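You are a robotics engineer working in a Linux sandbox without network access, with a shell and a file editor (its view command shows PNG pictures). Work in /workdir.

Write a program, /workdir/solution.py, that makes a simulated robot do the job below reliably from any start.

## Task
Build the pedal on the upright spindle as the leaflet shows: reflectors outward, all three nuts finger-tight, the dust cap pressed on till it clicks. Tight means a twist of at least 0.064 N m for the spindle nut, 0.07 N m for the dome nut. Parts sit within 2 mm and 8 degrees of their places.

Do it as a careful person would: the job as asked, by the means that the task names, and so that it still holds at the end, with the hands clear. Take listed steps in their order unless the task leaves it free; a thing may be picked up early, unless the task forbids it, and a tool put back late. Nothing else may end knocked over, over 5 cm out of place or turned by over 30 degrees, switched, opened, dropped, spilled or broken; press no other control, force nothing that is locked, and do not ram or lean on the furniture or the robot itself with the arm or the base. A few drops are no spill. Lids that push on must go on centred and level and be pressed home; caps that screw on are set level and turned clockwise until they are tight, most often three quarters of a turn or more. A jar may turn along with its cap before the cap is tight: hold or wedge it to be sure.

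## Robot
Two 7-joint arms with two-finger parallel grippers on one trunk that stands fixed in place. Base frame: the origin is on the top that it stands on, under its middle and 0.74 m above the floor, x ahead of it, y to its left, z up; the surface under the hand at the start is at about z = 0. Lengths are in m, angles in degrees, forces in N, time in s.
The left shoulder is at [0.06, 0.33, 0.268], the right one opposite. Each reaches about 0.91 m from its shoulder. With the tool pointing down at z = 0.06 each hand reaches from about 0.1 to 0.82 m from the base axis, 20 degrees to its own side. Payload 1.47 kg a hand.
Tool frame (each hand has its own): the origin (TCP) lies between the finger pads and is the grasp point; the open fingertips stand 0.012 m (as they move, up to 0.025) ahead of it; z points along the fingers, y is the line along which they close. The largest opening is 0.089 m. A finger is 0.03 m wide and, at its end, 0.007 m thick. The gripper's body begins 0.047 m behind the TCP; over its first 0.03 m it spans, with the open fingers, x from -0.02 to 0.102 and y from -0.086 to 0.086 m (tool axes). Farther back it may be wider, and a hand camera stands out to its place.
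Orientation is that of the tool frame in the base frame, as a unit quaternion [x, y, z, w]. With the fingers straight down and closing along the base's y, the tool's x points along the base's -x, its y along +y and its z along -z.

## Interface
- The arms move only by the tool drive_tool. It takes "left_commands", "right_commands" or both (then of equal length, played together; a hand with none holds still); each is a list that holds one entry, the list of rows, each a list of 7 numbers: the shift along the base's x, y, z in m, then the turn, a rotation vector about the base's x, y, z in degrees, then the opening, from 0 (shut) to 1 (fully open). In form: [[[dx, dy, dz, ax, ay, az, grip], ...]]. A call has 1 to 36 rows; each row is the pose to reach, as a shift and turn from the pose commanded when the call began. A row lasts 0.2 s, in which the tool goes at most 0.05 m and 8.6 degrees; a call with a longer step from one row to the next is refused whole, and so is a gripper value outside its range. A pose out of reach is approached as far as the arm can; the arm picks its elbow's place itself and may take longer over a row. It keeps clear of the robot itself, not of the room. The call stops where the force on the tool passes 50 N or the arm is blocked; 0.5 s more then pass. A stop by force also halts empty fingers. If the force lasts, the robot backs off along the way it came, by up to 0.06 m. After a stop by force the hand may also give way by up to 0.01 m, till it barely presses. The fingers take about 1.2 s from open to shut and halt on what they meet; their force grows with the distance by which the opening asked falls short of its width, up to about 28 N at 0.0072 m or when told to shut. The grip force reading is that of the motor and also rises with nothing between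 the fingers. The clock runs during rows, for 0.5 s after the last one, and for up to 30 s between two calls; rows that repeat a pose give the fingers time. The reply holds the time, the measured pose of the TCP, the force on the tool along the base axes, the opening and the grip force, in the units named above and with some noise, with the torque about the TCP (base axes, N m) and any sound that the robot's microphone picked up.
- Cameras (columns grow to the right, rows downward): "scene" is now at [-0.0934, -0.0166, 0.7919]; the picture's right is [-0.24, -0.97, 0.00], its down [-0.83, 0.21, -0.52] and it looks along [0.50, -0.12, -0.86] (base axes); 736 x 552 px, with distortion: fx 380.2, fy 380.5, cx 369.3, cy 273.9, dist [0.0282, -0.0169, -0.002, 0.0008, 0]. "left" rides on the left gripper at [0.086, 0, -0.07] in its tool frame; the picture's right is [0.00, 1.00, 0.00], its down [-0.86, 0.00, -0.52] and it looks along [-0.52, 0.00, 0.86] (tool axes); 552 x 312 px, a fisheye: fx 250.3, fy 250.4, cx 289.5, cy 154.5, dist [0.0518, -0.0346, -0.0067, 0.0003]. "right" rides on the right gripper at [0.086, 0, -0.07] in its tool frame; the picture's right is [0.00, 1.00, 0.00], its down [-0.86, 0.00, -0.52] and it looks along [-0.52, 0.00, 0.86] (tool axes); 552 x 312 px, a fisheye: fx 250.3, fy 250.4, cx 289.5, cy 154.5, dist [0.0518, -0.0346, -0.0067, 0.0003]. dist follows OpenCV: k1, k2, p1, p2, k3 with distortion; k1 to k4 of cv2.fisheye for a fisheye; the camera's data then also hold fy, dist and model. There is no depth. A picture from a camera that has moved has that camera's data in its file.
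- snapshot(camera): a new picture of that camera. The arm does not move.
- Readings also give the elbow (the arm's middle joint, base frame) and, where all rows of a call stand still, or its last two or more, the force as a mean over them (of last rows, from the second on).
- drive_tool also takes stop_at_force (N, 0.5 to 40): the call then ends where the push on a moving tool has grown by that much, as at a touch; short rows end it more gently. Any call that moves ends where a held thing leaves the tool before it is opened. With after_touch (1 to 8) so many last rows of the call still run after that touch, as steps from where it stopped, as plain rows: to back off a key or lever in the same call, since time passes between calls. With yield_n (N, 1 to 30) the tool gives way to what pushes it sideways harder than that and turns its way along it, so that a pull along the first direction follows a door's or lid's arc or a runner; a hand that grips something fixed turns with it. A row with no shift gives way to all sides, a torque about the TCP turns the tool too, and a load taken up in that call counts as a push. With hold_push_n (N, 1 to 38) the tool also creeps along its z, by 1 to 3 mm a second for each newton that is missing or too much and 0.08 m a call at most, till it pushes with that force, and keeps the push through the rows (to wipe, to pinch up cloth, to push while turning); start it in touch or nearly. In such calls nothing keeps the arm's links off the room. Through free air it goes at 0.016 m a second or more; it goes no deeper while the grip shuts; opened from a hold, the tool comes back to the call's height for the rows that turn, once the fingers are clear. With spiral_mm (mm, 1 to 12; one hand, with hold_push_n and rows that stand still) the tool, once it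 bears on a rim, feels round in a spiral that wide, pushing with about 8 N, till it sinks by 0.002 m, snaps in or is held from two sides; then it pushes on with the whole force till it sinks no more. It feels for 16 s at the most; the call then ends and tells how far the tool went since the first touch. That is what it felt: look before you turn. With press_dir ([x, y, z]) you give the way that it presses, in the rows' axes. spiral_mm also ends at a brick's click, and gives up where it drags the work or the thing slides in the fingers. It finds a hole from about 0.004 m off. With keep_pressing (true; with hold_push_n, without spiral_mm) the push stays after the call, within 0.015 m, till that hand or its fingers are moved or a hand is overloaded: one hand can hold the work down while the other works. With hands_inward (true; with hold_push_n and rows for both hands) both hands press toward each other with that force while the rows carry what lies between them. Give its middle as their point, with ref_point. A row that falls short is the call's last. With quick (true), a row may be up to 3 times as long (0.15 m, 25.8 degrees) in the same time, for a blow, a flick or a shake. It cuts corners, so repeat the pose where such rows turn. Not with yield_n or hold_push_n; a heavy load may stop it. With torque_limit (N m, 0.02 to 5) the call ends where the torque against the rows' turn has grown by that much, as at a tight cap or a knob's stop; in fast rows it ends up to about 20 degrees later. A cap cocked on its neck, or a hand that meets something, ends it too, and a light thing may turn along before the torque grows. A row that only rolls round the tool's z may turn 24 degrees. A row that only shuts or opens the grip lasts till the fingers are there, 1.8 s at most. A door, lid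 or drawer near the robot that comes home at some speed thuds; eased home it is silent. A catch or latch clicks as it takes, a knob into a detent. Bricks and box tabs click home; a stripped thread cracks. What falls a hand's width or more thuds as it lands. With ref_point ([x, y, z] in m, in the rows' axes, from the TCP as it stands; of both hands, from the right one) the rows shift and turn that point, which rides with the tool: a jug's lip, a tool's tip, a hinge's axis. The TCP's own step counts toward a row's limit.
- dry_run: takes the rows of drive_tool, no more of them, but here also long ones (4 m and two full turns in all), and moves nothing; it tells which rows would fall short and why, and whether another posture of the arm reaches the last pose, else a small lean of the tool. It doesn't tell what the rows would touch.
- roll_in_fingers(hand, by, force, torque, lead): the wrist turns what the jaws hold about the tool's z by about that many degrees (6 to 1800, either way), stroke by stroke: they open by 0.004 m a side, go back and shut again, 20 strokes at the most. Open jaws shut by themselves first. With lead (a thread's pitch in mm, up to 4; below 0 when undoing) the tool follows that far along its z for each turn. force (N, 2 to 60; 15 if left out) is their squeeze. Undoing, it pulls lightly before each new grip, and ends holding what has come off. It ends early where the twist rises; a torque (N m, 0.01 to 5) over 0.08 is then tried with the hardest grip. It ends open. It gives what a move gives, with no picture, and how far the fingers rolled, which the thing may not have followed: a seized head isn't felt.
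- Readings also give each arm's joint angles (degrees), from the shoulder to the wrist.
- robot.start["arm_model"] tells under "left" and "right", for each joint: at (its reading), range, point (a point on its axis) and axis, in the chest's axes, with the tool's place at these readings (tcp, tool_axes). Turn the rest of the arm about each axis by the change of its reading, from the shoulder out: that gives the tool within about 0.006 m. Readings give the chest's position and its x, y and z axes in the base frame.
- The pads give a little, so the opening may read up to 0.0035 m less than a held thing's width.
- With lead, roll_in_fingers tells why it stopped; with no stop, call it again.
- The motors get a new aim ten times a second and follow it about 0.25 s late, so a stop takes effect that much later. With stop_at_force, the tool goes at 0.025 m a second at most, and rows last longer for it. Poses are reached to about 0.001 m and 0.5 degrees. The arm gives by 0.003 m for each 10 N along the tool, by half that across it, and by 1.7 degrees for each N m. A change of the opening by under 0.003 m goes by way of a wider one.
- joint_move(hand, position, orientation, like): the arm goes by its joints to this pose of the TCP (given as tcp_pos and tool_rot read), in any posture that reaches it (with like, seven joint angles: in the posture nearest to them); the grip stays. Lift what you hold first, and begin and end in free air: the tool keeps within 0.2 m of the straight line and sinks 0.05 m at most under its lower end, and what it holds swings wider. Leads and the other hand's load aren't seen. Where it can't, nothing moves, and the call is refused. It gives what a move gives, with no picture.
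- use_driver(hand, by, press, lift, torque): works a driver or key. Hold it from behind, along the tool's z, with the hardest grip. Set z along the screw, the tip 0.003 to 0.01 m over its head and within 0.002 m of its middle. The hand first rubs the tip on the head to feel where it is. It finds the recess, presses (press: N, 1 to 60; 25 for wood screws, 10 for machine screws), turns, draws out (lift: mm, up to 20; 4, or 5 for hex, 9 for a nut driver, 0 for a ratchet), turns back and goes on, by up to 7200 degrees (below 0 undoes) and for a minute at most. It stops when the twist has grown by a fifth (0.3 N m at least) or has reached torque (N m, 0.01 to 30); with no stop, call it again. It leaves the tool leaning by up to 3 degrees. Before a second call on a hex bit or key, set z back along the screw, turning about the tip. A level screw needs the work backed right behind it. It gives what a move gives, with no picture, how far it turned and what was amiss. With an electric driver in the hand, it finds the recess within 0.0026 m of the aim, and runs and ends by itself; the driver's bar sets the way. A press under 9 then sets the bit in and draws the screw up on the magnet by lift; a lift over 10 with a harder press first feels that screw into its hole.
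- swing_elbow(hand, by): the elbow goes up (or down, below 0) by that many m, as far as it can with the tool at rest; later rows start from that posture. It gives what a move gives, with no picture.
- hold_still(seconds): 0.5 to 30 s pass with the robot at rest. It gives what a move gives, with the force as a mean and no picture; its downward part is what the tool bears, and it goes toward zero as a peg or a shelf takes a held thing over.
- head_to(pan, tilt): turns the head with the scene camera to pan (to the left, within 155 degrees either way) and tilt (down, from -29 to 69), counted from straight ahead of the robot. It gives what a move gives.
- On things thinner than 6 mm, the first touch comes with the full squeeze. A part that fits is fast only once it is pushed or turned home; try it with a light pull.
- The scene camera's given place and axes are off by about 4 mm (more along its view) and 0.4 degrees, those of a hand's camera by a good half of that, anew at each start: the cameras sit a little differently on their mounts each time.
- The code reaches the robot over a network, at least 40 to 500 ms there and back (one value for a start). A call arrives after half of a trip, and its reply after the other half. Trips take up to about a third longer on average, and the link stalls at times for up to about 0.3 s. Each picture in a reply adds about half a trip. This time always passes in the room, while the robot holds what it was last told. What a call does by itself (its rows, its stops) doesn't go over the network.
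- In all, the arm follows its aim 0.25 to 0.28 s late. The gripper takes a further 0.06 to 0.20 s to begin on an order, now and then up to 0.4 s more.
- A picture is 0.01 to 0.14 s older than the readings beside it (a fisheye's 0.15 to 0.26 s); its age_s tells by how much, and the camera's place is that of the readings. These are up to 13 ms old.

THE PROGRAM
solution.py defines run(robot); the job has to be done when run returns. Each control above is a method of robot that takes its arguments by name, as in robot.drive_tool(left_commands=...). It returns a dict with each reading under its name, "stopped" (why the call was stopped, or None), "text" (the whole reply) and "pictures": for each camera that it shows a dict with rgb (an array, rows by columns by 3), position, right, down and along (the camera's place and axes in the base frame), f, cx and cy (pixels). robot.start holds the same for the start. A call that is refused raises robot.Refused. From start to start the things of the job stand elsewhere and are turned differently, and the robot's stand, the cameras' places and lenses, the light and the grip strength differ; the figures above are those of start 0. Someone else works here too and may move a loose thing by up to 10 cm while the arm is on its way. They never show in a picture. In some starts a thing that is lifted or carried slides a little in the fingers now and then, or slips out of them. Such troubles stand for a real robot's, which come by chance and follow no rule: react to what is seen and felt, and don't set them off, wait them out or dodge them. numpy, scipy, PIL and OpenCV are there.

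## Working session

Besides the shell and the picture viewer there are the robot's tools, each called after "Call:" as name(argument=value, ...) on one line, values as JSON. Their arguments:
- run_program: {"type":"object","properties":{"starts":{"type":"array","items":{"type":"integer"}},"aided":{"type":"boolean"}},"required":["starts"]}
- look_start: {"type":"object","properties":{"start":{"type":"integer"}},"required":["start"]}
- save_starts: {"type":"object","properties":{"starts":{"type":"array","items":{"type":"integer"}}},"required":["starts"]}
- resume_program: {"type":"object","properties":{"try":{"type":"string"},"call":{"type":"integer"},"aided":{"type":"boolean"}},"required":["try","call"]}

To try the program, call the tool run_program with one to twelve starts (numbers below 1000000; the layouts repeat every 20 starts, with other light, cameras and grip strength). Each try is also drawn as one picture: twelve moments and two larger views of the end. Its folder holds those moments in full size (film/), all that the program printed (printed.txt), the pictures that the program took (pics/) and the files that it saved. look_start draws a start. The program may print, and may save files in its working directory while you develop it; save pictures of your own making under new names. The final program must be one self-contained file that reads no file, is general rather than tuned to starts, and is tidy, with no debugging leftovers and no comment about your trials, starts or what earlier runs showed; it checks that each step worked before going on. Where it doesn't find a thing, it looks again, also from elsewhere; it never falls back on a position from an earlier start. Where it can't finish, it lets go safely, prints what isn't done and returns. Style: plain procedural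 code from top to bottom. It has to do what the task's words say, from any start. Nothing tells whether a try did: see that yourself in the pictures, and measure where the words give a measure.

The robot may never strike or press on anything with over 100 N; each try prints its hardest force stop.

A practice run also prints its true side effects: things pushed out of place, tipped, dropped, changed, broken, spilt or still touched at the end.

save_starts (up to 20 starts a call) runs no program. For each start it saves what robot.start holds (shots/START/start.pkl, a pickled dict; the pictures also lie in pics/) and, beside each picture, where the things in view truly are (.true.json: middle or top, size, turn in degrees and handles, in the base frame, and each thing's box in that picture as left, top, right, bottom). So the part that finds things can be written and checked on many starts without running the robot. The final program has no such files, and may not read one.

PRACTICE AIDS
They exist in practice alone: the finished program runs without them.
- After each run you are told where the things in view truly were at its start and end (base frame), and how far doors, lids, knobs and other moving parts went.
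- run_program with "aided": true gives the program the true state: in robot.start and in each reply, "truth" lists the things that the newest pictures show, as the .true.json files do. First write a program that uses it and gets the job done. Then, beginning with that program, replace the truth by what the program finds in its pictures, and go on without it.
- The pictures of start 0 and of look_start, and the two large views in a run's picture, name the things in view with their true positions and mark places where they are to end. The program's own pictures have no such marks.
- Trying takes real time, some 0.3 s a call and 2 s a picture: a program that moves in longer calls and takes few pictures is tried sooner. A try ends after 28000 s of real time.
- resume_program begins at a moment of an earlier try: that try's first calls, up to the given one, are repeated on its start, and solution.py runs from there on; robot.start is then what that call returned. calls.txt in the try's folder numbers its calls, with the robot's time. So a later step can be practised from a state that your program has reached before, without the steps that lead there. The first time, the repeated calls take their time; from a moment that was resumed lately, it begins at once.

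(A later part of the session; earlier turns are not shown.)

```bash
cd /workdir; cat src/d_find.py
```

```text
# ---------------------------------------------------------------- the parts

# A tone is what sets a part off from the wood, as weights of lightness, warmth and greenness, and the
# lowest and highest that these three can be on the part.
BLACK = (-1.6, 0, 0), (-2.0, -0.3, -0.03), (-0.3, 0.05, 0.03)
GUNMETAL = (-1.6, 0, 0), (-1.0, -0.2, -0.03), (-0.3, 0.3, 0.03)
STEEL = (0, -6, 0), (-0.45, -0.3, -0.035), (0.5, 0.1, 0.02)
RED_SEAL = (0, 0, -12), (-0.5, -0.1, -0.13), (0.2, 0.3, -0.03)
BRASS = (0, 0, 9), (-0.4, 0.2, 0.04), (0.3, 0.7, 0.2)
AMBER = (0, 2.2, 0), (-0.7, 0.4, -0.03), (0.2, 1.6, 0.2)


def hold(height, depth, width, yaws, offsets=(0,), leans=(0,), ahead=0.0, tip=0.0, fuss=0.3):
    """Ways to grip a resting part: the point of it at height and ahead lies that deep between the pads and off
    their middle by an offset.

    tip is the change of lean that stands a fallen part up; fuss is the cost of each degree off the first lean.
    The hand may be raised by give, and shuts to the opening.
    """
    return SimpleNamespace(height=height, depth=depth, width=width, yaws=yaws, offsets=offsets, leans=leans,
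                           ahead=ahead, tip=tip, fuss=fuss, give=depth - 2, opening=0.0)


def any_hold(height, depth, width, yaws):
    return hold(height, depth, width, yaws, (0, -7, 7, -12, 12), (0, -15, 15, -30, 30, 45), fuss=0.07)


def pinch(thickness, width, yaws, leans, ahead=0.0):
    """A light grip with the fingers' corners, for a thin part on the ground: their flat ends would ride up over it."""
    way = hold(thickness, thickness, width, yaws, (-14,), leans, ahead, fuss=0.1)
    way.give, way.opening = 2.0, width - 1.3 * thickness
    return way


def rest(pose, height, footprint, period, holds, spare_holds=(), holder=None):
    """One way for a part to rest: its pose on the ground, and the height and size of the section that is looked for.

    period is the turn after which it looks the same (0 if round). holds are for fitting it or standing it up,
    spare_holds only for moving it to a free place. holder is the height of its foot on its own holder.
    """
    spare_holds = [*spare_holds, any_hold(holds[0].height, holds[0].depth, holds[0].width, holds[0].yaws)]
    return SimpleNamespace(pose=pose, height=height, footprint=footprint, period=period, holds=holds,
                           spare_holds=spare_holds, holder=holder)


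def lying(length, height, roll=0.0, slope=0.0):
    """On its side, with its top toward x."""
    return shift(z=height) @ turn(y=90 + slope) @ shift(z=-length / 2) @ turn(z=roll)


def on_edge(thickness, height, width, roll=0.0):
    """A ring or nut that stands on its rim."""
    return rest(lying(thickness, height / 2, roll), height / 2, (10, 10), 180,
                [hold(height / 2, 4, width, ACROSS, (-11,), tip=42)])


def kind(name, shape, tone, usual_match, rests, count=1):
    return SimpleNamespace(name=name, shape=shape, tone=tone, usual_match=usual_match, rests=rests, count=count)


UPRIGHT = np.eye(4)
ALL_ROUND, ON_FLATS, ACROSS, ALONG = range(0, 360, 15), range(0, 360, 60), (0, 180), (90, 270)
SLIGHT_LEANS, LEANS = (0, -12, 12), (0, -15, 15)
KINDS = {entry.name: entry for entry in [
    kind("end plate", END_PLATE, STEEL, 0.8, [
        rest(UPRIGHT, 2.5, (86, 29), 180, [hold(2.5, 7.5, 29, ACROSS), pinch(2.5, 29, ACROSS, (10,))],
             [pinch(2.5, 29, ACROSS, (10, 20, 30), ahead) for ahead in (-25, 0, 25)], holder=18)]),
    kind("barrel", BARREL, STEEL, 0.55, [
        rest(UPRIGHT, 10.5, (86, 29), 180, [hold(68, 17, 21, ACROSS)]),
        rest(lying(83.5, 12.7, 90, 3.1), 19, (83, 21), 360,
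             [hold(12, 7, 63, (0,), (-8,), (50, 45, 55), ahead=12, tip=-93.1),
              hold(12, 7, 63, (180,), (8,), (-38,), ahead=-12, tip=93.1)])]),
    kind("tread", TREAD, BLACK, 0.55, [
        rest(UPRIGHT, 45, (24, 24), 360, [hold(52, 11, 24, ACROSS, leans=LEANS)], [any_hold(52, 11, 24, ALONG)]),
        rest(lying(62, 12), 14, (62, 24), 180, [hold(15, 10, 24, ACROSS, (-3,), (50, 45, 55), ahead=18, tip=-90)],
             [any_hold(15, 10, 62, ALONG)])], count=2),
    kind("dust cap", DUST_CAP, BLACK, 0.75, [
        rest(UPRIGHT, 10, (22, 22), 0, [hold(13, 6.5, 25, ALL_ROUND, leans=LEANS)]),
        rest(lying(19.5, 12.5), 12, (21, 21), 360, [hold(12.5, 6, 25, (0,), (-6,), (48,), tip=-75),
                                                    hold(12.5, 6, 25, (180,), (-6,), (-20,), tip=72)]),
        rest(shift(z=19.5) @ turn(x=180), 10, (22, 22), 0, [hold(11, 6, 25, ALL_ROUND, (-6,), (-15,), tip=65)])]),
    kind("reflector", REFLECTOR, AMBER, 0.42, [
        rest(UPRIGHT, 40, (6, 16), 180, [hold(54, 7, 3, ALONG)], holder=10),
        rest(lying(61, 1.5), 3, (61, 16), 180, [pinch(3, 16, ACROSS, (45,), 24)],
             [pinch(3, 16, ACROSS, (10, 20, 30), ahead) for ahead in (-20, 0, 20)])], count=2),
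    kind("small bearing", SMALL_BEARING, RED_SEAL, 0.45, [
        rest(UPRIGHT, 5, (14, 14), 0, [hold(5, 6, 16, ALL_ROUND, leans=SLIGHT_LEANS)], holder=22),
        on_edge(5, 16, 16)]),
    kind("large bearing", LARGE_BEARING, RED_SEAL, 0.37, [
        rest(UPRIGHT, 6, (19, 19), 0, [hold(6, 7.5, 22, ALL_ROUND, leans=SLIGHT_LEANS)], holder=22),
        on_edge(6, 22, 22)]),
    kind("washer", WASHER, BRASS, 0.52, [
        rest(UPRIGHT, 2, (13, 13), 0, [hold(1.8, 6, 15, ALL_ROUND, leans=SLIGHT_LEANS),
                                       pinch(1.8, 15, ALL_ROUND, (30, 20))], holder=22)]),
    kind("spindle nut", SPINDLE_NUT, GUNMETAL, 0.53, [
        rest(UPRIGHT, 5, (13, 13), 60, [hold(6, 5, 13, ON_FLATS)], [any_hold(6, 4, 14, ALL_ROUND)], holder=22),
        on_edge(6.5, 13, 15, 30)]),
    kind("dome nut", DOME_NUT, STEEL, 0.32, [
        rest(UPRIGHT, 8, (10, 10), 60, [hold(6, 3.5, 11, range(30, 360, 60))], [any_hold(8.8, 6.3, 12, ALL_ROUND)]),
        rest(lying(13, 5.5), 7, (10, 10), 360, [hold(6, 3.5, 12.7, (0,), (-12,), (55,), tip=-63),
                                                    hold(6, 4, 12.7, (180,), (-12,), tip=58)],
             [any_hold(6, 3.5, 12.7, ACROSS)])], count=2)]}

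# parts are those found on the table; built are those on the spindle, whose seats are in the frame of the pedal.
# mistakes are finds that a closer look did not bear out.
room = SimpleNamespace(stand=None, pedal=None, leaflets=[], holders=[], parts=[], built=[], mistakes=[], boards=None,
                       clutter=None, first_views=None)


# ---------------------------------------------------------------- finding things

MAP_STEP = 2.0
MAP_LEVELS = np.array([3, 9, 19, 26, 50])
SURE = 0.8


def leaflet_solids():
    return [planes for pose in room.leaflets for planes in solids_at(LEAFLET, pose)]


def colour_map(views, low, high, z, step=MAP_STEP):
    """The colour that the views agree on at each spot of a level plane, and the number of views that see the spot.

    The tints are the middle ones; the lightness is one of the lightest, so that tall dark things don't smear.
    """
    spots = np.float32(plane(low, high, step, z))
    coarse = spots[::4, ::4]
    colours, seen = [], []
    for view in views:
        pixels = project(view, spots)
        blocked = hidden_by(leaflet_solids(), coarse.reshape(-1, 3), eye(view)).reshape(coarse.shape[:2])
        blocked = np.kron(blocked, np.ones((4, 4), bool))[:spots.shape[0], :spots.shape[1]]
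        seen.append((sample(view.open_sight, pixels) > 0.99) & ~blocked)
        colours.append(np.where(seen[-1][..., None], sample(view.colour, pixels), np.inf))
    count = np.sum(seen, 0)
    ranks = np.round((count[..., None] - 1).clip(0) * [0.85, 0.5, 0.5]).astype(int)
    agreed = np.take_along_axis(np.sort(colours, 0), ranks[None], 0)[0]
    return np.where(count[..., None] > 0, agreed, 0).astype(np.float32), count


def is_wood(colour):
    return (colour[..., 0] > -0.6) & (colour[..., 1] > -0.05) & (colour[..., 1] < 0.45) & (np.abs(colour[..., 2]) < 0.04)


def is_blue(colour):
    return colour[..., 1] < -0.35


def mean_over(image, mask):
    return cv2.filter2D(image, -1, np.float32(mask / mask.sum()))


def turned_axes(reach, step, angle):
    """Coordinates along and across a direction, on a square of cells."""
    x, y = np.mgrid[-int(reach / step):int(reach / step) + 1, -int(reach / step):int(reach / step) + 1] * step
    cosine, sine, _ = heading(angle)
    return x * cosine + y * sine, y * cosine - x * sine


def peaks(responses, spacing, least, most):
    """The best responses of a stack that lie apart: the value, cell and layer of each."""
    best, found = np.max(responses, 0), []
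    while len(found) < most and best.max() > least:
        cell = np.array(np.unravel_index(best.argmax(), best.shape))
        found.append((best.max(), cell, np.argmax([layer[tuple(cell)] for layer in responses])))
        best[tuple(map(slice, (cell - spacing).clip(0), cell + spacing + 1))] = 0
    return found


def likely_spots(colour, usable, tone, footprint, most):
    """Places and turns at which a rectangle has the tone and stands out on all sides from the wood or the stand."""
    length, width = footprint
    weights, lowest, highest = map(np.float32, tone)
    colour = np.where(is_blue(colour)[..., None], np.float32(0), colour)
    strength = np.maximum(colour @ weights, 0.3 * colour @ weights)
    in_tone = np.exp(-np.maximum(lowest - colour, colour - highest).clip(0) @ np.float32([5, 12, 60]))
    ground = np.float32(is_wood(colour))
    turns = np.arange(0, 180, 10) if length != width else [0]
    responses = []
    for angle in turns:
        along, across = turned_axes(np.hypot(length, width) / 2 + 9, MAP_STEP, angle)
        beyond_end, beyond_side = np.abs(along) - length / 2, np.abs(across) - width / 2
        outside = np.maximum(beyond_end, beyond_side)
        band = (outside > 2) & (outside < 8)
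        sides = [band & (beyond_end >= beyond_side) & (along * sign > 0) for sign in (-1, 1)]
        sides += [band & (beyond_end < beyond_side) & (across * sign > 0) for sign in (-1, 1)]
        around = [mean_over(strength, side) for side in sides]
        contrast = mean_over(strength, outside < 0) - (np.max(around, 0) + np.mean(around, 0)) / 2
        responses.append(np.tanh(2 * contrast) * mean_over(in_tone, outside < 0) * (0.15 + mean_over(ground, band)) * usable)
    return [(score, cell * MAP_STEP, turns[layer])
            for score, cell, layer in peaks(responses, max(4, int(0.7 * width / MAP_STEP)), 0.08, most)]


def nearest_views(views, point, count):
    """The nearest views that have the point in open sight."""
    point = np.array([point], float)
    showing = [view for view in views if sample(view.open_sight, project(view, point))[0] > 0.99
               and not hidden_by(leaflet_solids(), point, eye(view))[0]]
    return sorted(showing, key=lambda view: np.linalg.norm(eye(view) - point))[:count]


def level_moves(reach, step):
    return plane((-reach, -reach), (reach + 0.1, reach + 0.1), step, 0).reshape(-1, 3)


def best_match(views, shape, poses, moves, blockers=()):
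    scores = [edge_match(views, shape, pose, moves, blockers) for pose in poses]
    which, move = np.unravel_index(np.argmax(scores), np.shape(scores))
    return scores[which][move], shift(*moves[move]) @ poses[which]


def find_stand(views, low, high):
    """The blue plate with a spindle on it, or None."""
    colour, count = colour_map(views, low, high, STAND_TOP)
    blue = np.float32(is_blue(colour) & (count > 1))
    turns = np.arange(-90, 90, 5)
    responses = []
    for angle in turns:
        along, across = turned_axes(70, MAP_STEP, angle)
        outside = np.maximum(np.abs(along) - 35, np.abs(across) - 45)
        responses.append(mean_over(blue, outside < 0) - mean_over(blue, (outside > 0) & (outside < 8)))
    found = []
    for _, cell, layer in peaks(responses, 25, 0.3, 3):
        spot = shift(*(low + cell * MAP_STEP))
        found.append(best_match(nearest_views(views, spot[:3, 3], 8), STAND,
                                [spot @ turn(z=turns[layer] + more) for more in (-8, -4, 0, 4, 8)], level_moves(12, 1.5)))
    score, pose = max(found, key=lambda entry: entry[0], default=(0, None))
    return pose if score > 0.13 else None


def move_camera(views, error):
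    camera.offset = camera.offset + error
    for view in views:
        view.pose = shift(*-error) @ view.pose


def calibrate(views, stand):
    """Fits the errors of the camera's given place along with the stand, whose heights are known; returns its pose."""
    terms = np.vstack([np.c_[np.eye(3)[:, :2], view.tool[:3, :3]] for view in views])
    steady = np.linalg.lstsq(terms, np.concatenate([(view.pose - view.tool)[:3, 3] for view in views]), None)[0]
    move_camera(views, np.array([*steady[:2], 0]))
    for shape, reaches in ((STAND, (6, 4, 3, 2)), (STAND_DETAIL, (2, 1.5, 1.2))):
        mount, before = camera.mount, stand

        def placed(x, y, z, yaw, *error):
            camera.mount = mount @ shift(*error[:3]) @ turn(*error[3:])
            return shift(x, y, z) @ before @ turn(z=yaw)

        stand = fit(views, shape, placed, [9, 9, 1, 5, 4, 4, 4, 0.5, 0.5, 0.5], reaches)
    move_camera(views, UP * stand[2, 3])
    for view in views:
        develop(view)
    return shift(z=-stand[2, 3]) @ stand


def find_leaflets(views, low, high):
    """The leaning cards, by the long straight edge where their paper meets the table."""
    step = 4.0
    colour, count = colour_map(views, low, high, 0, step)
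    paper = np.float32(np.where(count > 0, (colour[..., 1] < -0.05) & (colour[..., 0] > -0.4), 0.4))
    turns = np.arange(-30, 31, 2)
    responses = []
    for angle in turns:
        behind, along = turned_axes(240, step, angle)
        within, beside = np.abs(along) < 210, (np.abs(along) > 210) & (np.abs(along) < 234)
        responses.append(mean_over(paper, within & (behind > 0) & (behind < 16))
                         - mean_over(paper, within & (behind < 0) & (behind > -16))
                         - 0.3 * mean_over(paper, beside & (behind > 0) & (behind < 16)))
    poses = []
    for _, cell, layer in peaks(responses, np.array([40, 75]), 0.35, 5):
        rough = shift(*(low + cell * step)) @ turn(z=turns[layer])
        _, rough = best_match(views, LEAFLET, [rough], plane((-4, -60), (5, 61), 2, 0).reshape(-1, 3) @ rough[:3, :3].T)
        poses.append(fit(views, LEAFLET, lambda x, y, yaw: rough @ shift(x, y) @ turn(z=yaw), [20, 20, 5], (6, 4, 2)))
    return [pose for pose in poses if edge_match(views, LEAFLET, pose)[0] > 0.4]


def refit(views, shape, pose, blockers=(), reaches=(2.5, 1.5, 1.2), rise=0.01, lean=0.01):
    """The pose slid and turned on its ground to fit the pictures best; rise and lean tell how far it may do these."""
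    middle = apply(pose, shape.corners.mean(0))
    return fit(views, shape, lambda x, y, z, *spin: shift(x, y, z) @ about(middle, turn(*spin)) @ pose,
               [5, 5, rise, lean, lean, 15], reaches, blockers)


def height_of(sort):
    return sort.shape.corners[:, 2].max()


def middle_of(part):
    return apply(part.pose, (part.kind.shape.corners.min(0) + part.kind.shape.corners.max(0)) / 2)


def grounds_at(spot, way):
    """The heights on which a part may rest there."""
    on_stand = np.all(np.abs(apply(inverse(room.stand), [*spot, 0])[:2]) < (42, 52))
    return ([STAND_TOP, 0.0] if on_stand else [0.0, BOARD_TOP]) + ([way.holder] if way.holder else [])


def right_way_round(views, pose, blockers=()):
    """The quarter turn of a tread's pose at which the slot in its upper end fits best."""
    flips = [pose @ turn(z=yaw) for yaw in (0, 90, 180, 270)]
    best = best_match(views, TREAD_END, flips, level_moves(1.2, 0.6), blockers)[1]
    return refit(views, TREAD, best, blockers, (1.5, 1.2))


def examine(views, sort, way, spot, angle, reach=5):
    """The part of that sort, resting that way, that fits best near the spot; a long one lies near the angle."""
    views = nearest_views(views, [*spot, (way.holder or 0) + way.height], 7)
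    turns = np.arange(0, 90 if way.period == 360 and sort.shape is TREAD else max(way.period, 1), 15)
    if way.footprint[0] > 50:
        turns = np.add.outer(np.arange(0, way.period, 180), angle + np.array([-8, 0, 8])).ravel()
    rough = [best_match(views, sort.shape, [shift(*spot, ground) @ turn(z=yaw) @ way.pose for yaw in turns],
                        level_moves(reach, reach / 4)) for ground in grounds_at(spot, way)]
    least = max(0.2 * sort.usual_match, 0.6 * max(match for match, _ in rough))
    poses = [refit(views, sort.shape, pose) for match, pose in rough if match > least] or [rough[0][1]]
    match, pose = best_match(views, sort.shape, poses, np.zeros((1, 3)))
    if way.period == 360 and sort.shape is TREAD and match > least:
        pose = right_way_round(views, pose)
    return SimpleNamespace(kind=sort, rest=way, pose=pose, match=edge_match(views, sort.shape, pose)[0] / sort.usual_match)


def let_lean(views, part):
    """Tilts the part's pose if it fits clearly better so, as it does where the part rests on an edge."""
    shape, middle = part.kind.shape, middle_of(part)
    steep = 10 if np.ptp(shape.corners, axis=0).max() > 50 else 25
    tilts = [np.zeros(3)] + [heading(way) * steep * share for way in range(0, 360, 45) for share in (0.5, 1)]
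    moves = np.vstack([level_moves(4, 1) + UP * z for z in (-4, -2, 0, 2, 4, 5.5)])
    rough = best_match(views, shape, [about(middle, turn(*tilt)) @ part.pose for tilt in tilts], moves)[1]
    pose = refit(views, shape, rough, rise=3, lean=6)
    match = edge_match(views, shape, pose)[0] / part.kind.usual_match
    if match > 1.3 * part.match and np.hypot(*turn_between(part.pose, pose)[:2]) > steep / 4:
        part.pose, part.match = pose, match


def changes_between(views, earlier, low, high):
    """Marks the spots of an area round which the views differ from earlier ones taken from the same places."""
    spots = np.float32(plane(low, high, MAP_STEP, STAND_TOP))
    total, count = 0.0, 0.1
    for pair in zip(views, earlier):
        pixels = [project(view, spots) for view in pair]
        now, before = (sample(cv2.GaussianBlur(view.colour, (0, 0), 1), at) for view, at in zip(pair, pixels))
        seen = np.prod([sample(view.open_sight, at) for view, at in zip(pair, pixels)], 0) > 0.99
        total, count = total + seen * np.minimum(np.abs(now - before) @ np.float32([1, 2, 5]), 0.4), count + seen
    return widened(np.float32(total / count > 0.2), 14)


def stand_rims(low, high):
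    """Marks the spots of an area on the stand's bolts and along its edges, whose colour is like that of steel."""
    spots = plane(low, high, MAP_STEP, 0)
    near = np.linalg.norm(spots - room.stand[:3, 3], axis=-1) < 70
    local = apply(inverse(room.stand), spots[near])
    near[near] = (np.abs(distance_to(STAND.solids, local + 3 * UP)) < 2) | (distance_to(STAND_DETAIL.solids, local + 8 * UP) < 2)
    return near


def proposals(views, sort, way, low, high, maps, within):
    """Where parts may rest that way within an area, the likeliest first; maps keeps the area's colour maps."""
    spots = []
    grounds = (0, STAND_TOP, BOARD_TOP, way.holder or 0)
    for level in {MAP_LEVELS[np.abs(MAP_LEVELS - ground - way.height).argmin()] for ground in grounds}:
        if level not in maps:
            maps[level] = colour_map(views, low, high, level)
            maps[level][0][stand_rims(low, high)] = 0
        colour, count = maps[level]
        spots += [(tone, low + spot, angle)
                  for tone, spot, angle in likely_spots(colour, (count > 1) * within, sort.tone, way.footprint, 20)]
    return sorted(spots, key=lambda entry: -entry[0])[:12 + 12 * sort.count]


def is_taken(point, parts):
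    """Whether the point lies on one of the parts, on a leaflet, on the stand's fittings or on what is built."""
    things = [(part.kind.shape, part.pose) for part in parts] + [(STAND_DETAIL, room.stand)] + built_things()
    solids = [planes for thing in things for planes in solids_at(*thing)] + leaflet_solids()
    return distance_to(solids, np.array([point]))[0] < 3.5


def is_false(part):
    """Whether a find is some other known thing, or one that has been mistaken for such a part before."""
    section = apply(part.pose @ inverse(part.rest.pose), UP * part.rest.height)
    inside_holder = middle_of(part)[2] < 18 and any(np.linalg.norm((pose[:3, 3] - section)[:2]) < 6 for _, pose, _ in room.holders)
    return (inside_holder or is_taken(middle_of(part), room.parts) or is_taken(section, room.parts)
            or any(other.kind is part.kind and other.rest is part.rest and other.match < SURE
                   and np.linalg.norm(middle_of(other) - middle_of(part)) < 5 for other in room.mistakes))


def built_things():
    return [(part.kind.shape, room.pedal @ part.seat) for part in room.built]


def count_missing(sort):
    return max(0, sort.count - sum(part.kind is sort for part in room.parts + room.built))


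def find_parts(views, low, high, sorts, within=1):
    """Adds the missing parts of these sorts that the views show within an area, or its marked spots, to the room's list."""
    maps = {}
    for sort in sorts:
        missing = count_missing(sort)
        found, sure = [], []
        for way in sort.rests:
            for tone, spot, angle in proposals(views, sort, way, low, high, maps, within) if len(sure) < missing else ():
                if len(sure) >= missing and tone < 0.9 * min(part.tone for part in sure):
                    break
                if not is_taken([*spot, (way.holder or 0) + way.height], room.parts + sure):
                    part = examine(views, sort, way, spot, angle)
                    part.tone = tone
                    found.append(part)
                    sure += [part] if part.match > SURE and not is_false(part) else []
        for part in sorted(found, key=lambda part: -part.match * part.tone):
            if missing and part.match > 0.5 and not is_false(part):
                room.parts.append(part)
                missing -= 1
```

```bash
cd /workdir; cat src/e_room.py
```

```text
# ---------------------------------------------------------------- what is in the way

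MAP_LOW, MAP_HIGH = np.array([-100, -900]), np.array([800, 500])
MAP_SIZE = ((MAP_HIGH - MAP_LOW) / MAP_STEP).astype(int)
MARGINS = (0, 2, 4, 6, 10, 14)


def cells(points):
    """The height maps' cells under the points, as an index."""
    return tuple(np.round((points[..., :2] - MAP_LOW) / MAP_STEP).astype(int).clip(0, MAP_SIZE - 1).T)


def widened(heights, margin):
    size = 2 * int(margin / MAP_STEP) + 1
    return cv2.dilate(heights, cv2.getStructuringElement(cv2.MORPH_ELLIPSE, (size, size)))


def known_things(without=None):
    return ([(STAND, room.stand)] + [(LEAFLET, pose) for pose in room.leaflets] + built_things()
            + [(shape, pose) for shape, pose, owner in room.holders if owner is not without]
            + [(part.kind.shape, part.pose) for part in room.parts if part is not without])


def heights_of(things):
    """A map of how high the things stand over each cell."""
    heights = np.zeros(MAP_SIZE, np.float32)
    for shape, pose in things:
        rows, columns = cells(apply(pose, shape.corners))
        low, high = np.array([rows.min(), columns.min()]).clip(1) - 1, np.minimum([rows.max() + 2, columns.max() + 2], MAP_SIZE)
        spots = plane(MAP_LOW + low * MAP_STEP, MAP_LOW + high * MAP_STEP, MAP_STEP, 0)
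        window = heights[low[0]:high[0], low[1]:high[1]]
        for planes in solids_at(shape, pose):
            slope = np.where(np.abs(planes[:, 2]) < 1e-6, 1e-6, planes[:, 2])
            crossing = -(spots @ planes[:, :3].T + planes[:, 3] - np.hypot(planes[:, 0], planes[:, 1])) / slope
            top, bottom = crossing[..., slope > 0].min(-1), crossing[..., slope < 0].max(-1)
            np.maximum(window, np.where(top >= bottom, top, 0), out=window)
    return heights


def map_boards(views):
    """The boards are of a warmer wood than the table. Other kits' are thicker, and the wide ones hold tall, thin things."""
    colour, _ = colour_map(views, MAP_LOW, MAP_HIGH, BOARD_TOP - 1)
    warm = cv2.morphologyEx(np.uint8(colour[..., 1] > 0.12), cv2.MORPH_OPEN, np.ones((7, 7), np.uint8))
    heights = np.zeros(MAP_SIZE, np.float32)
    for outline in cv2.findContours(warm, cv2.RETR_EXTERNAL, cv2.CHAIN_APPROX_SIMPLE)[0]:
        board = cv2.fillConvexPoly(np.zeros_like(warm), cv2.convexHull(outline), 1)
        inside = cv2.distanceTransform(board, cv2.DIST_L2, 3) * MAP_STEP
        if any(board[cells(pose[:3, 3])] for _, pose, _ in room.holders):
            np.maximum(heights, BOARD_TOP * board, out=heights)
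        elif inside.max() > 15:
            np.maximum(heights, np.minimum(25 * board + 4 * inside * (inside.max() > 62), 130), out=heights)
    return heights


def map_clutter(views):
    """How high unknown things may stand: up to where no view sees the wood through them, with little overhang."""
    evidence = []
    for view in views:
        known = np.zeros(view.open_sight.shape, np.uint8)
        for shape, pose in known_things():
            pixels = project(view, apply(pose, shape.edges[:, 0]))
            if sample(view.open_sight, pixels).any():
                cv2.fillConvexPoly(known, cv2.convexHull(np.round(pixels).astype(np.int32)), 1)
        telling = view.open_sight * (1 - cv2.dilate(known, np.ones((5, 5), np.uint8)))
        evidence.append(np.stack([telling, telling * ~is_wood(view.colour)], -1))
    spots = np.float32(plane(MAP_LOW, MAP_HIGH, 2 * MAP_STEP, 0))
    heights = np.zeros(spots.shape[:2], np.float32)
    maybe = footing = np.ones(heights.shape, bool)
    for z in range(4, 200, 8):
        points = spots[maybe] + np.float32(UP * z)
        telling, against = sum(sample(image, project(view, points)) for view, image in zip(views, evidence)).T
        heights[maybe] = np.where((telling > 1.5) & (against > 0.85 * telling), z + 6, heights[maybe])
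        if z == 28:
            footing = widened(heights, 8) > 0
        if z >= 28:
            maybe = footing & (widened(heights, 4) > z - 30)
    return np.kron(heights, np.ones((2, 2), np.float32))


def load_points(opening):
    """Points all over the hand and what it holds, in the tool frame."""
    points = hand_points(round(opening))
    if arm.held:
        points = np.vstack([points, apply(arm.held.in_hand, arm.held.kind.shape.edges[:, 0])])
    return points


def obstacles(without=None):
    """Height maps of the known and of the unknown things, widened by each of the margins."""
    known = np.maximum(room.boards, heights_of(known_things(without)))
    return [[widened(heights, margin) for margin in MARGINS] for heights in (known, room.clutter)]


def clearances(maps, points):
    """By how many of the margins the points clear the known and the unknown things; 0 where they meet them."""
    under = cells(points)
    return [sum(bool(np.all(points[:, 2] > heights[under] + 0.4)) for heights in stack) for stack in maps]


def lift_needed(maps, pose, opening):
    points = apply(pose, load_points(opening))
    under = cells(points)
    return max(0.0, np.max(np.maximum(maps[0][-1][under], maps[1][-1][under]) + (20 if arm.held else 12) - points[:, 2]))


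def hover(maps, pose, opening):
    """The pose, raised till the hand is well clear of everything."""
    return shift(z=lift_needed(maps, pose, opening)) @ pose


def route(maps, goal, other_way=False):
    """Up, across at a height that clears everything, and down to the goal; a load rises only as its way asks."""
    height = (min if arm.held else max)(arm.aim[2, 3], goal[2, 3])
    start, end = (shift(z=height - pose[2, 3]) @ pose for pose in (arm.aim, goal))
    across = [start] + way_across(start, end, other_way)
    needs = [lift_needed(maps, pose, grip_gap()) for pose in across]
    lifts = np.maximum.accumulate(ndimage.maximum_filter1d(needs, 5 if arm.held else 2 * len(needs)))
    return through(arm.aim, [shift(z=lift) @ pose for lift, pose in zip(lifts, across)] + [goal])


def grip_gap():
    return gap() if arm.held else arm.opening


def proven_route(maps, goal):
    """A route to the goal that the arm can follow, or None."""
    for other_way in (False, True) if abs(wrist_roll_at(goal)) > 125 else (False,):
        poses = route(maps, goal, other_way)
        some = poses[::-int(np.ceil(len(poses) / MAX_ROWS))][::-1]
        reply = ask("dry_run", right_commands=[rows_for(arm.aim, some, [arm.opening] * len(some))])
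        if "right hand would fall short" not in reply:
            return poses
    return None


def follow(poses):
    """Drives along a route, and raises the elbow before the hand sinks; returns why it stopped, or None."""
    sinks = 1 + max(range(len(poses)), key=lambda k: (round(poses[k][2, 3]), k))
    stop = drive(poses[:sinks])
    if not stop:
        raise_elbow()
    return stop or drive(poses[sinks:])


def travel(goal):
    maps = obstacles()
    doubtful = abs(wrist_roll_at(goal)) > 125
    stop = follow(doubtful and proven_route(maps, goal) or route(maps, goal))
    if stop == FELL_SHORT:
        raise_elbow()
        stop = follow(proven_route(maps, goal) or route(maps, goal))
    if stop:
        raise Trouble(stop)


def is_alike(pose, other):
    return np.linalg.norm(pose[:3, 3] - other[:3, 3]) < 16 and np.linalg.norm(turn_between(pose, other)) < 10


def limit_cost(pose):
    """Grows near the ends of the wrist's range, and where the arm would have to fold up against its own base."""
    from_base = np.hypot(*(apply(pose, [-22, 0, -150]) - arm.base)[:2])
    return max(0.0, abs(wrist_roll_at(pose)) - 150) / 6 + max(0.0, 180 - 0.18 * pose[2, 3] - from_base) / 3


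def wrist_cost(pose):
    """Grows with the wrist's way to the pose, and steeply near the ends of its range."""
    return abs(wrist_roll_at(pose) - arm.reading["right_joint angles"][6]) / 180 + limit_cost(pose)


# ---------------------------------------------------------------- looking round

SURVEY = [(400, -150, -15), (400, 50, 0), (220, 50, 0), (230, -130, 0), (240, -150, 180), (240, 50, 180), (420, 50, 180),
          (420, -150, 180), (420, -350, 180), (280, -340, 180), (250, -550, 180), (420, -550, 180), (400, -350, 30),
          (400, -550, 10), (230, -550, 0)]
SECOND_SURVEY = [(330, -450, 90), (480, -250, 90), (330, -250, -90), (480, -50, -90), (330, -50, 90), (180, -50, -90),
                 (330, 130, -90), (480, 130, 0), (180, -480, 90), (480, -450, -90)]
SURVEY_HEIGHT = 300.0
SEARCH_LOW, SEARCH_HIGH = np.array([-30, -700]), np.array([600, 220])


def views_from_above(places):
    """Views from a height that clears everything on the table."""
    views = []
    for x, y, yaw in places:
        rise(max(0.0, SURVEY_HEIGHT - arm.aim[2, 3]))
        drive(way_across(arm.aim, hand_pose([x, y, SURVEY_HEIGHT], yaw)))
        views.append(look())
    return views


def views_round_stand():
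    """Near views from all sides, with the hand leaning to and fro."""
    views = []
    first = bearing(room.stand[:3, 3] - arm.base) + 30
    for k in range(6):
        yaw = first + 60 * k
        point = room.stand[:3, 3] + UP * (175, 210)[k % 2] + heading(yaw + 90) * (30, -30, 0)[k % 3]
        lean = (-12, 18)[k % 2]
        travel(hover(obstacles(), hand_pose(point + heading(yaw) * 1.5 * lean, yaw, lean), arm.opening))
        views.append(look())
    return views


def survey():
    """Finds the stand, calibrates the camera on it, and maps the parts and all else on the table."""
    room.boards = room.clutter = np.zeros(MAP_SIZE, np.float32)
    views = views_from_above(SURVEY)
    learn_table_colour(views)
    room.first_views = list(views)
    room.stand = find_stand(views, SEARCH_LOW, SEARCH_HIGH)
    if room.stand is None:
        views += views_from_above(SECOND_SURVEY)
        room.stand = find_stand(views, SEARCH_LOW, SEARCH_HIGH)
    if room.stand is None:
        raise Missing("the stand with the spindle was not found")
    room.leaflets = find_leaflets(views, np.array([100, -1100]), np.array([800, 700]))
    views += views_round_stand()
    room.pedal = room.stand = calibrate(views, room.stand)
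    find_parts(views, SEARCH_LOW, SEARCH_HIGH, KINDS.values())
    for part in room.parts:
        if part.rest.holder and abs(part.pose[2, 3] - part.rest.holder) < 1:
            shape = REFLECTOR_HOLDER if part.kind.shape is REFLECTOR else PEG
            room.holders.append((shape, shift(z=-part.pose[2, 3]) @ part.pose, part))
    room.boards, room.clutter = map_boards(views), map_clutter(views)


def views_of(point, count, height):
    """Views of a point from several sides, with the hand at least that height over it."""
    maps = obstacles()
    hiding = [planes for shape, pose in known_things() if distance_to(solids_at(shape, pose), np.array([point]))[0] > 4
              for planes in solids_at(shape, pose)]
    options = []
    for yaw, (back, lean) in product(range(0, 360, 20), ((0, 0), (35, 0), (-30, 15), (40, -15))):
        pose = hover(maps, hand_pose(point + UP * height - heading(yaw) * back, yaw, lean), grip_gap())
        hidden = hidden_by(hiding, np.array([point]), apply(pose, [86, 0, -70]))[0]
        options.append(((pose[2, 3] - point[2]) / 50 + 4 * hidden + abs(back) / 70, pose))
    views = []
    for _ in range(count + 14):
        if len(views) == count or not options:
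            break
        pose = options.pop(int(np.argmin([cost + wrist_cost(pose) for cost, pose in options])))[1]
        if proven_route(maps, pose):
            travel(pose)
            views.append(look())
        near = 55 if views and is_alike(views[-1].tool, pose) else 5
        options = [(cost + (abs(wrap(hand_yaw(other) - hand_yaw(pose))) < near) * (5 if near > 5 else 0.5), other)
                   for cost, other in options]
    if not views:
        raise Trouble("the hand finds no place to look from")
    return views


def take_stock():
    """Finds the loose parts anew after they may have moved, first of all where something has changed."""
    set_opening(FULL_OPENING)
    views = views_from_above(SURVEY)
    changed = changes_between(views, room.first_views, SEARCH_LOW, SEARCH_HIGH)
    room.parts = [part for part in room.parts
                  if edge_match(nearest_views(views, middle_of(part), 7), part.kind.shape, part.pose)[0]
                  > 0.6 * min(part.match, 1) * part.kind.usual_match]
    for within in (changed, 1):
        find_parts(views, SEARCH_LOW, SEARCH_HIGH, KINDS.values(), within)
    room.clutter = map_clutter(views)


def search(sort, around):
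    """Looks for a missing part near a place, then over the whole table from two sets of places; returns it."""
    before = list(room.parts)
    for attempt in range(around is None, 3):
        if attempt == 0:
            find_parts(views_of(np.array([*around[:2], 10.0]), 5, 190), around[:2] - 150, around[:2] + 150, [sort])
        elif attempt == 1:
            take_stock()
        else:
            find_parts(views_from_above(SECOND_SURVEY), SEARCH_LOW, SEARCH_HIGH, [sort])
        for part in room.parts:
            if part.kind is sort and not any(part is old for old in before):
                return part
    raise Missing(f"a {sort.name} was not found")


def is_on_table(sort):
    """Whether all parts of that sort that aren't built lie on the table."""
    if count_missing(sort):
        take_stock()
        for part in [part for part in room.parts if part.kind is sort and part.match < SURE]:
            if not look_closely(part):
                forget(part)
    return not count_missing(sort)
```

```bash
cd /workdir; cat src/f_hand.py
```

```text
# ---------------------------------------------------------------- picking up and putting down

FINGER_ROOM = 9.0


def grips_for(part, holds, heights=None):
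    """The grips that the holds allow, raised where the fingertips would meet the ground or the map of heights."""
    ground = part.pose @ inverse(part.rest.pose)
    floor = min(ground[2, 3], BOARD_TOP)
    for way in holds:
        tip = tip_length(way.width)
        for yaw, lean, offset in product(way.yaws, way.leans, way.offsets):
            pose = ground @ turn(z=yaw) @ hand_pose([way.ahead, 0, way.height], 0, lean) @ shift(-offset, 0, way.depth - tip)
            if heights is None:
                short = max(0.0, floor + 0.8 - apply(pose, [(-16, 0, tip), (16, 0, tip)])[:, 2].min())
            else:
                points = apply(pose, hand_points(round(way.width + FINGER_ROOM)))
                short = max(0.0, np.max(heights[cells(points)] + 0.8 - points[:, 2]))
            if short < way.give:
                yield SimpleNamespace(pose=shift(z=short) @ pose, width=way.width, opening=way.opening, tip=way.tip,
                                      on_ground=short > 0 or way.opening > 0,
                                      point=np.array([offset, 0, tip - way.depth]), then=[],
                                      cost=abs(lean - way.leans[0]) * way.fuss + abs(offset - way.offsets[0]) / 30
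                                      + 10 * abs(pose[2, 1]) + short / way.depth + 8 * (way.opening > 0))


def safest(maps, options, opening, least):
    """Of the options, each with a pose, a cost and the poses that follow, the best one that is clear and within reach."""
    ranked = []
    for option in options:
        known, unknown = clearances(maps, apply(option.pose, load_points(opening(option))))
        if known >= least and unknown >= least - 1:
            cost = option.cost + wrist_cost(option.pose) + sum(map(limit_cost, option.then)) - known - 0.7 * unknown
            ranked.append((cost, len(ranked), option))
    refused, everything = [], obstacles()
    for _, _, option in sorted(ranked):
        poses = [option.pose, *option.then]
        if len(refused) < 20 and not any(is_alike(pose, other) for pose in poses for other in refused):
            beyond = next((pose for pose in poses if not proven_route(everything, pose)), None)
            if beyond is None:
                return option
            refused.append(beyond)
    return None


def best_grip(part, holds, least, failed, place=None):
    """The safest grip that hasn't failed; given a place, only one with which the part can be brought there."""
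    maps = obstacles(without=part)
    options = [grip for grip in grips_for(part, holds, maps[0][0] if least == 1 else None)
               if not any(is_alike(grip.pose, pose) for pose in failed)]
    if place is not None and part.rest is part.kind.rests[0]:
        for grip in options:
            grip.then = [place @ inverse(part.pose) @ grip.pose]
    return safest(maps, options, lambda grip: grip.width + FINGER_ROOM, least)


def roomy_grips(maps, part, pose, holds):
    """The hand's poses for grips that would have ample room if the part lay at the pose."""
    for grip in grips_for(SimpleNamespace(pose=pose, rest=part.rest), holds):
        if min(clearances(maps, apply(grip.pose, hand_points(round(grip.width + FINGER_ROOM))))) > 2:
            yield grip.pose


def forget(part):
    room.parts = [other for other in room.parts if other is not part]


def look_closely(part):
    """Measures how the part rests from near views; returns the views, or None if it isn't there any more."""
    middle = middle_of(part)
    top = apply(part.pose, part.kind.shape.corners)[:, 2].max()
    angle = bearing((part.pose @ inverse(part.rest.pose))[:3, 0])
    views = []
    for height in (60, 25):
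        views += views_of(np.array([*middle[:2], top - 1]), 3, height)
        best, *others = sorted((examine(views, part.kind, way, middle[:2], angle, 4) for way in part.kind.rests),
                               key=lambda seen: -seen.match * (1.1 if seen.rest is part.kind.rests[0] else 1))
        if best.match < 0.4 or all(other.match < 0.8 * best.match for other in others):
            break
    under, known = cells(apply(best.pose, part.kind.shape.corners)), obstacles(without=part)[0]
    on_uneven_ground = known[3][under].max() > known[0][under].min() + 2
    if best.match > 0.25 and on_uneven_ground and best.pose[2, 3] < 15 + best.rest.pose[2, 3]:
        let_lean(views, best)
    if best.match < 0.55:
        room.mistakes.append(part)
        return None
    part.rest, part.pose, part.match = best.rest, best.pose, best.match
    room.clutter = np.where(widened(heights_of([(part.kind.shape, part.pose)]), 6) > 0, np.float32(0), room.clutter)
    return views


def pick(part, grip, views):
    """Takes the part and lifts it clear."""
    set_opening(grip.width + FINGER_ROOM)
    travel(hover(obstacles(), grip.pose, arm.opening))
    view = look()
    seen = refit(views + [view], part.kind.shape, part.pose, reaches=(2.5, 1.5, 1.2),
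                 lean=2 if part.kind.shape is REFLECTOR else 0.01)
    if edge_match([view], part.kind.shape, seen)[0] < 0.25 * part.kind.usual_match:
        raise Trouble(f"the {part.kind.name} is not where it was")
    goal, part.pose = (seen @ inverse(part.pose) if part.rest.period else shift(*(seen - part.pose)[:3, 3])) @ grip.pose, seen
    go(shift(z=arm.aim[2, 3] - goal[2, 3]) @ goal)
    if feel_down(arm.aim[2, 3] - goal[2, 3] - 2.5, 5, 5):
        rise(40)
        raise Trouble(f"a finger met something beside the {part.kind.name}")
    settle(shift(z=1.5 * grip.on_ground) @ goal, grip.point, 0.6)
    on_ground = grip.on_ground and feel_down(5, 2, 0.5)
    closing = shift(z=0.5 * (on_ground and not grip.opening)) @ arm.aim
    empty = drive([closing] * 4, [arm.opening] + [grip.opening] * 3)
    if empty or not max(grip.width - 4, grip.opening + 0.8) < gap() < grip.width + 2.5:
        set_opening(grip.width + FINGER_ROOM)
        rise(40)
        raise Trouble(f"the fingers missed the {part.kind.name}")
    drift = inverse(measured()) @ goal
    along, _, down = apply(drift, grip.point) - grip.point
    pitch = turn_between(np.eye(4), drift)[1]
    part.in_hand = shift(along, 0, down) @ about(grip.point, turn(y=pitch)) @ inverse(goal) @ part.pose
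    part.grip, part.gap, arm.held = grip, gap(), part
    forget(part)
    rise(12, 4)
    go(hover(obstacles(), arm.aim, gap()))
    see_held(look())


def see_held(view):
    """Measures how the held part sits in the fingers; a large change is put down to a slide along them."""
    part = arm.held
    shape, point = part.kind.shape, part.grip.point

    def fitted(held, spreads):
        pose = fit([view], shape, lambda x, y, z, *spin: view.tool @ shift(x, y, z) @ about(point, turn(*spin)) @ held,
                   spreads, (2.5, 1.5, 1.2))
        return edge_match([view], shape, pose)[0], pose

    match, pose = fitted(part.in_hand, [0.15, 0.15, 0.15, 0.2, 0.3, 0.5])
    pitches = np.arange(-15, 16, 1.5) if height_of(part.kind) > 30 else [0]
    tilted = [view.tool @ about(point, turn(y=pitch)) @ part.in_hand for pitch in pitches]
    rough = best_match([view], shape, tilted, -np.outer(np.arange(-2, min(22, height_of(part.kind) + 1), 0.5), UP))[1]
    slid_match, slid = fitted(inverse(view.tool) @ rough, [0.5, 0.3, 1, 0.3, 1, 0.5])
    if slid_match > 1.2 * match + 0.05:
        match, pose = slid_match, slid
    if match > 0.15:
        part.in_hand = inverse(view.tool) @ pose
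    return match


def let_go():
    arm.held = None
    set_opening(gap() + FINGER_ROOM)


def free_spots(maps):
    """Spots of bare table with much room round them, well within reach and away from the spindle."""
    room_round = ndimage.distance_transform_edt(np.maximum(maps[0][0], maps[1][0]) < 1) * MAP_STEP
    spots = plane(MAP_LOW, MAP_HIGH, MAP_STEP, 0)
    reach = np.linalg.norm(spots - arm.base, axis=-1)
    fair = ((reach > 190) & (reach < 520) & (spots[..., 0] > 130) & (spots[..., 0] < 480) & (spots[..., 1] > -560)
            & (spots[..., 1] < 90) & (np.linalg.norm(spots - room.stand[:3, 3], axis=-1) > 100))
    return [(size, spots[tuple(cell)]) for size, cell, _ in peaks([np.minimum(room_round, 90) * fair], 15, 12, 14)]


def put_down(tip=0.0):
    """Sets the held part on a free spot as it lay, or stood up by changing the hand's lean by tip.

    Where it can, it chooses a spot and turn at which the part can be gripped properly.
    """
    maps, part = obstacles(), arm.held
    middle = apply(part.in_hand, part.kind.shape.corners.mean(0))
    options = []
    for (size, spot), yaw in product(free_spots(maps), range(0, 360, 30)):
        pose = turn(z=yaw) @ part.rest.pose @ inverse(part.in_hand) @ turn(y=tip)
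        lowest = apply(pose, load_points(gap()))[:, 2].min()
        pose = shift(*(spot - apply(pose, middle))[:2], 4 - lowest) @ pose
        resting = shift(z=-4) @ pose @ part.in_hand
        then = [] if tip else list(islice(roomy_grips(maps, part, resting, part.rest.holds), 1))
        options.append(SimpleNamespace(pose=pose, then=then, cost=-size / 20))
    place = (safest(maps, [option for option in options if option.then], lambda option: gap() + FINGER_ROOM, 2)
             or safest(maps, [option for option in options if not option.then], lambda option: gap() + FINGER_ROOM, 1))
    if place is None:
        raise Trouble("there is no free spot on the table")
    travel(hover(maps, place.pose, gap()))
    see_held(look())
    lowest = apply(arm.aim, load_points(gap()))[:, 2].min()
    if not feel_down(lowest - 4, 4, 3):
        feel_down(10, 2.5, 0.6)
    part.pose = measured() @ part.in_hand
    let_go()
    room.parts.append(part)
    go(hover(obstacles(), arm.aim, arm.opening), 15)
    if tip:
        part.rest, part.pose = part.kind.rests[0], shift(*part.pose[:2, 3]) @ turn(z=bearing(part.pose[:3, 1]) - 90)


def drag(part):
    """Presses the shut fingertips on a part that can't be gripped, and draws it toward where it can."""
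    maps = obstacles(without=part)
    corners = apply(part.pose, part.kind.shape.corners)
    top = np.array([*middle_of(part)[:2], corners[:, 2].max() + 1])
    underside = top + (apply(part.pose, part.kind.shape.edges[:, 0]) - top) * [0.55, 0.55, 0]
    underside[:, 2] = corners[:, 2].min() + 2
    touches = [hand_pose(top, yaw, lean) @ shift(15 * (lean > 0), 0, -tip_length(0))
               for yaw, lean in product(ALL_ROUND, (0, 20, 40))]
    touches = [pose for pose in touches if clearances(maps, apply(pose, hand_points(0)))[0]]
    options = []
    for angle, length in product(ALL_ROUND, (20, 45, 80)):
        moves = [shift(*heading(angle) * reach) for reach in range(length, 0, -5)]
        if clearances(maps, np.vstack([apply(move, underside) for move in moves]))[0]:
            grips = roomy_grips(maps, part, moves[0] @ part.pose, part.rest.spare_holds + part.rest.holds)
            cost = length / 30 if next(grips, None) is not None else 12 - length / 30
            for pose in touches:
                least = min(min(clearances(maps, apply(move @ pose, hand_points(0)))) for move in moves[::4])
                options += [SimpleNamespace(pose=pose, then=[moves[0] @ pose], move=moves[0],
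                                            cost=cost + hand_lean(pose) / 12 - least)] * (least > 0)
    best = safest(maps, options, lambda option: 0, 1)
    if best is None:
        raise Trouble(f"the hand can't get at the {part.kind.name}")
    set_opening(0)
    travel(hover(obstacles(), best.pose, 0))
    feel_down(arm.aim[2, 3] - best.pose[2, 3] + np.ptp(corners[:, 2]), 3, 1.5)
    start = measured()
    drive([arm.aim] * 3 + between(arm.aim, best.move @ arm.aim, 3), hold_push_n=3, press_dir=[0, 0, -1])
    part.pose = shift(*(measured() - start)[:2, 3]) @ part.pose
    ease_off(max(10.0, lift_needed(obstacles(), arm.aim, 0)))
    set_opening(FULL_OPENING)


def choose_grip(part, wanted, failed, offset, place):
    """A grip or None, and whether it is one for fitting the part; the others stand it up or move it to a free spot."""
    holds = [way for way in part.rest.holds if wanted or way.tip]
    if offset and part.rest is part.kind.rests[0]:
        holds = [SimpleNamespace(**{**vars(way), "offsets": (offset,)}) for way in holds]
    for least in (2, 1):
        grip = best_grip(part, holds, least, failed, place)
        if grip:
            return grip, not grip.tip
        grip = best_grip(part, part.rest.spare_holds, least, failed)
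        if grip:
            return grip, False
    return None, False


def confirm(part):
    """Looks closely at a part, and for it again if it has gone; returns it and the near views."""
    for _ in range(4):
        views = look_closely(part)
        if views:
            return part, views
        forget(part)
        part = search(part.kind, middle_of(part))
    raise Missing(f"a {part.kind.name} was not found")


def handle(part, wanted, offset=0, place=None):
    """Brings a part into the hand, ready for fitting, if it is wanted, or else onto a free spot."""
    failed = []
    for _ in range(7):
        part, views = confirm(part)
        if not wanted and not is_in_the_way(part):
            return part
        grip, ready = choose_grip(part, wanted, failed, offset, place)
        if grip is None:
            drag(part)
            continue
        try:
            pick(part, grip, views)
        except Dropped:
            raise
        except Trouble as why:
            print(f"Trying again: {why}.")
            failed += [grip.pose] if "met something" in str(why) else []
            continue
        if ready:
            return part
        put_down(grip.tip)
    raise Trouble(f"the {part.kind.name} could not be picked up")


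def fetch(sort, offset=0, place=None):
    part = next((part for part in room.parts if part.kind is sort), None) or search(sort, None)
    return handle(part, True, offset, place)


def free_hand():
    """After a trouble: lifts the hand clear, and sets down what it holds."""
    try:
        if arm.held is None:
            let_go()
        go(hover(obstacles(), arm.aim, gap()), 5, stop_at_force=15)
        if arm.held:
            put_down()
    except Trouble:
        let_go()
        ease_off(max(5.0, lift_needed(obstacles(), arm.aim, arm.opening)))


def is_in_the_way(part):
    """Whether the part lies where the pedal or the hand at work on it would meet it or shut it in."""
    corners = apply(part.pose, part.kind.shape.corners) - room.stand[:3, 3]
    reach = 40 if part.kind.shape is BARREL else 62 if corners[:, 2].max() > 30 else 52
    return np.hypot(corners[:, 0], corners[:, 1]).min() < reach and not any(owner is part for *_, owner in room.holders)


def clear_round_spindle():
    for part in list(filter(is_in_the_way, room.parts)):
        handle(part, False)
```

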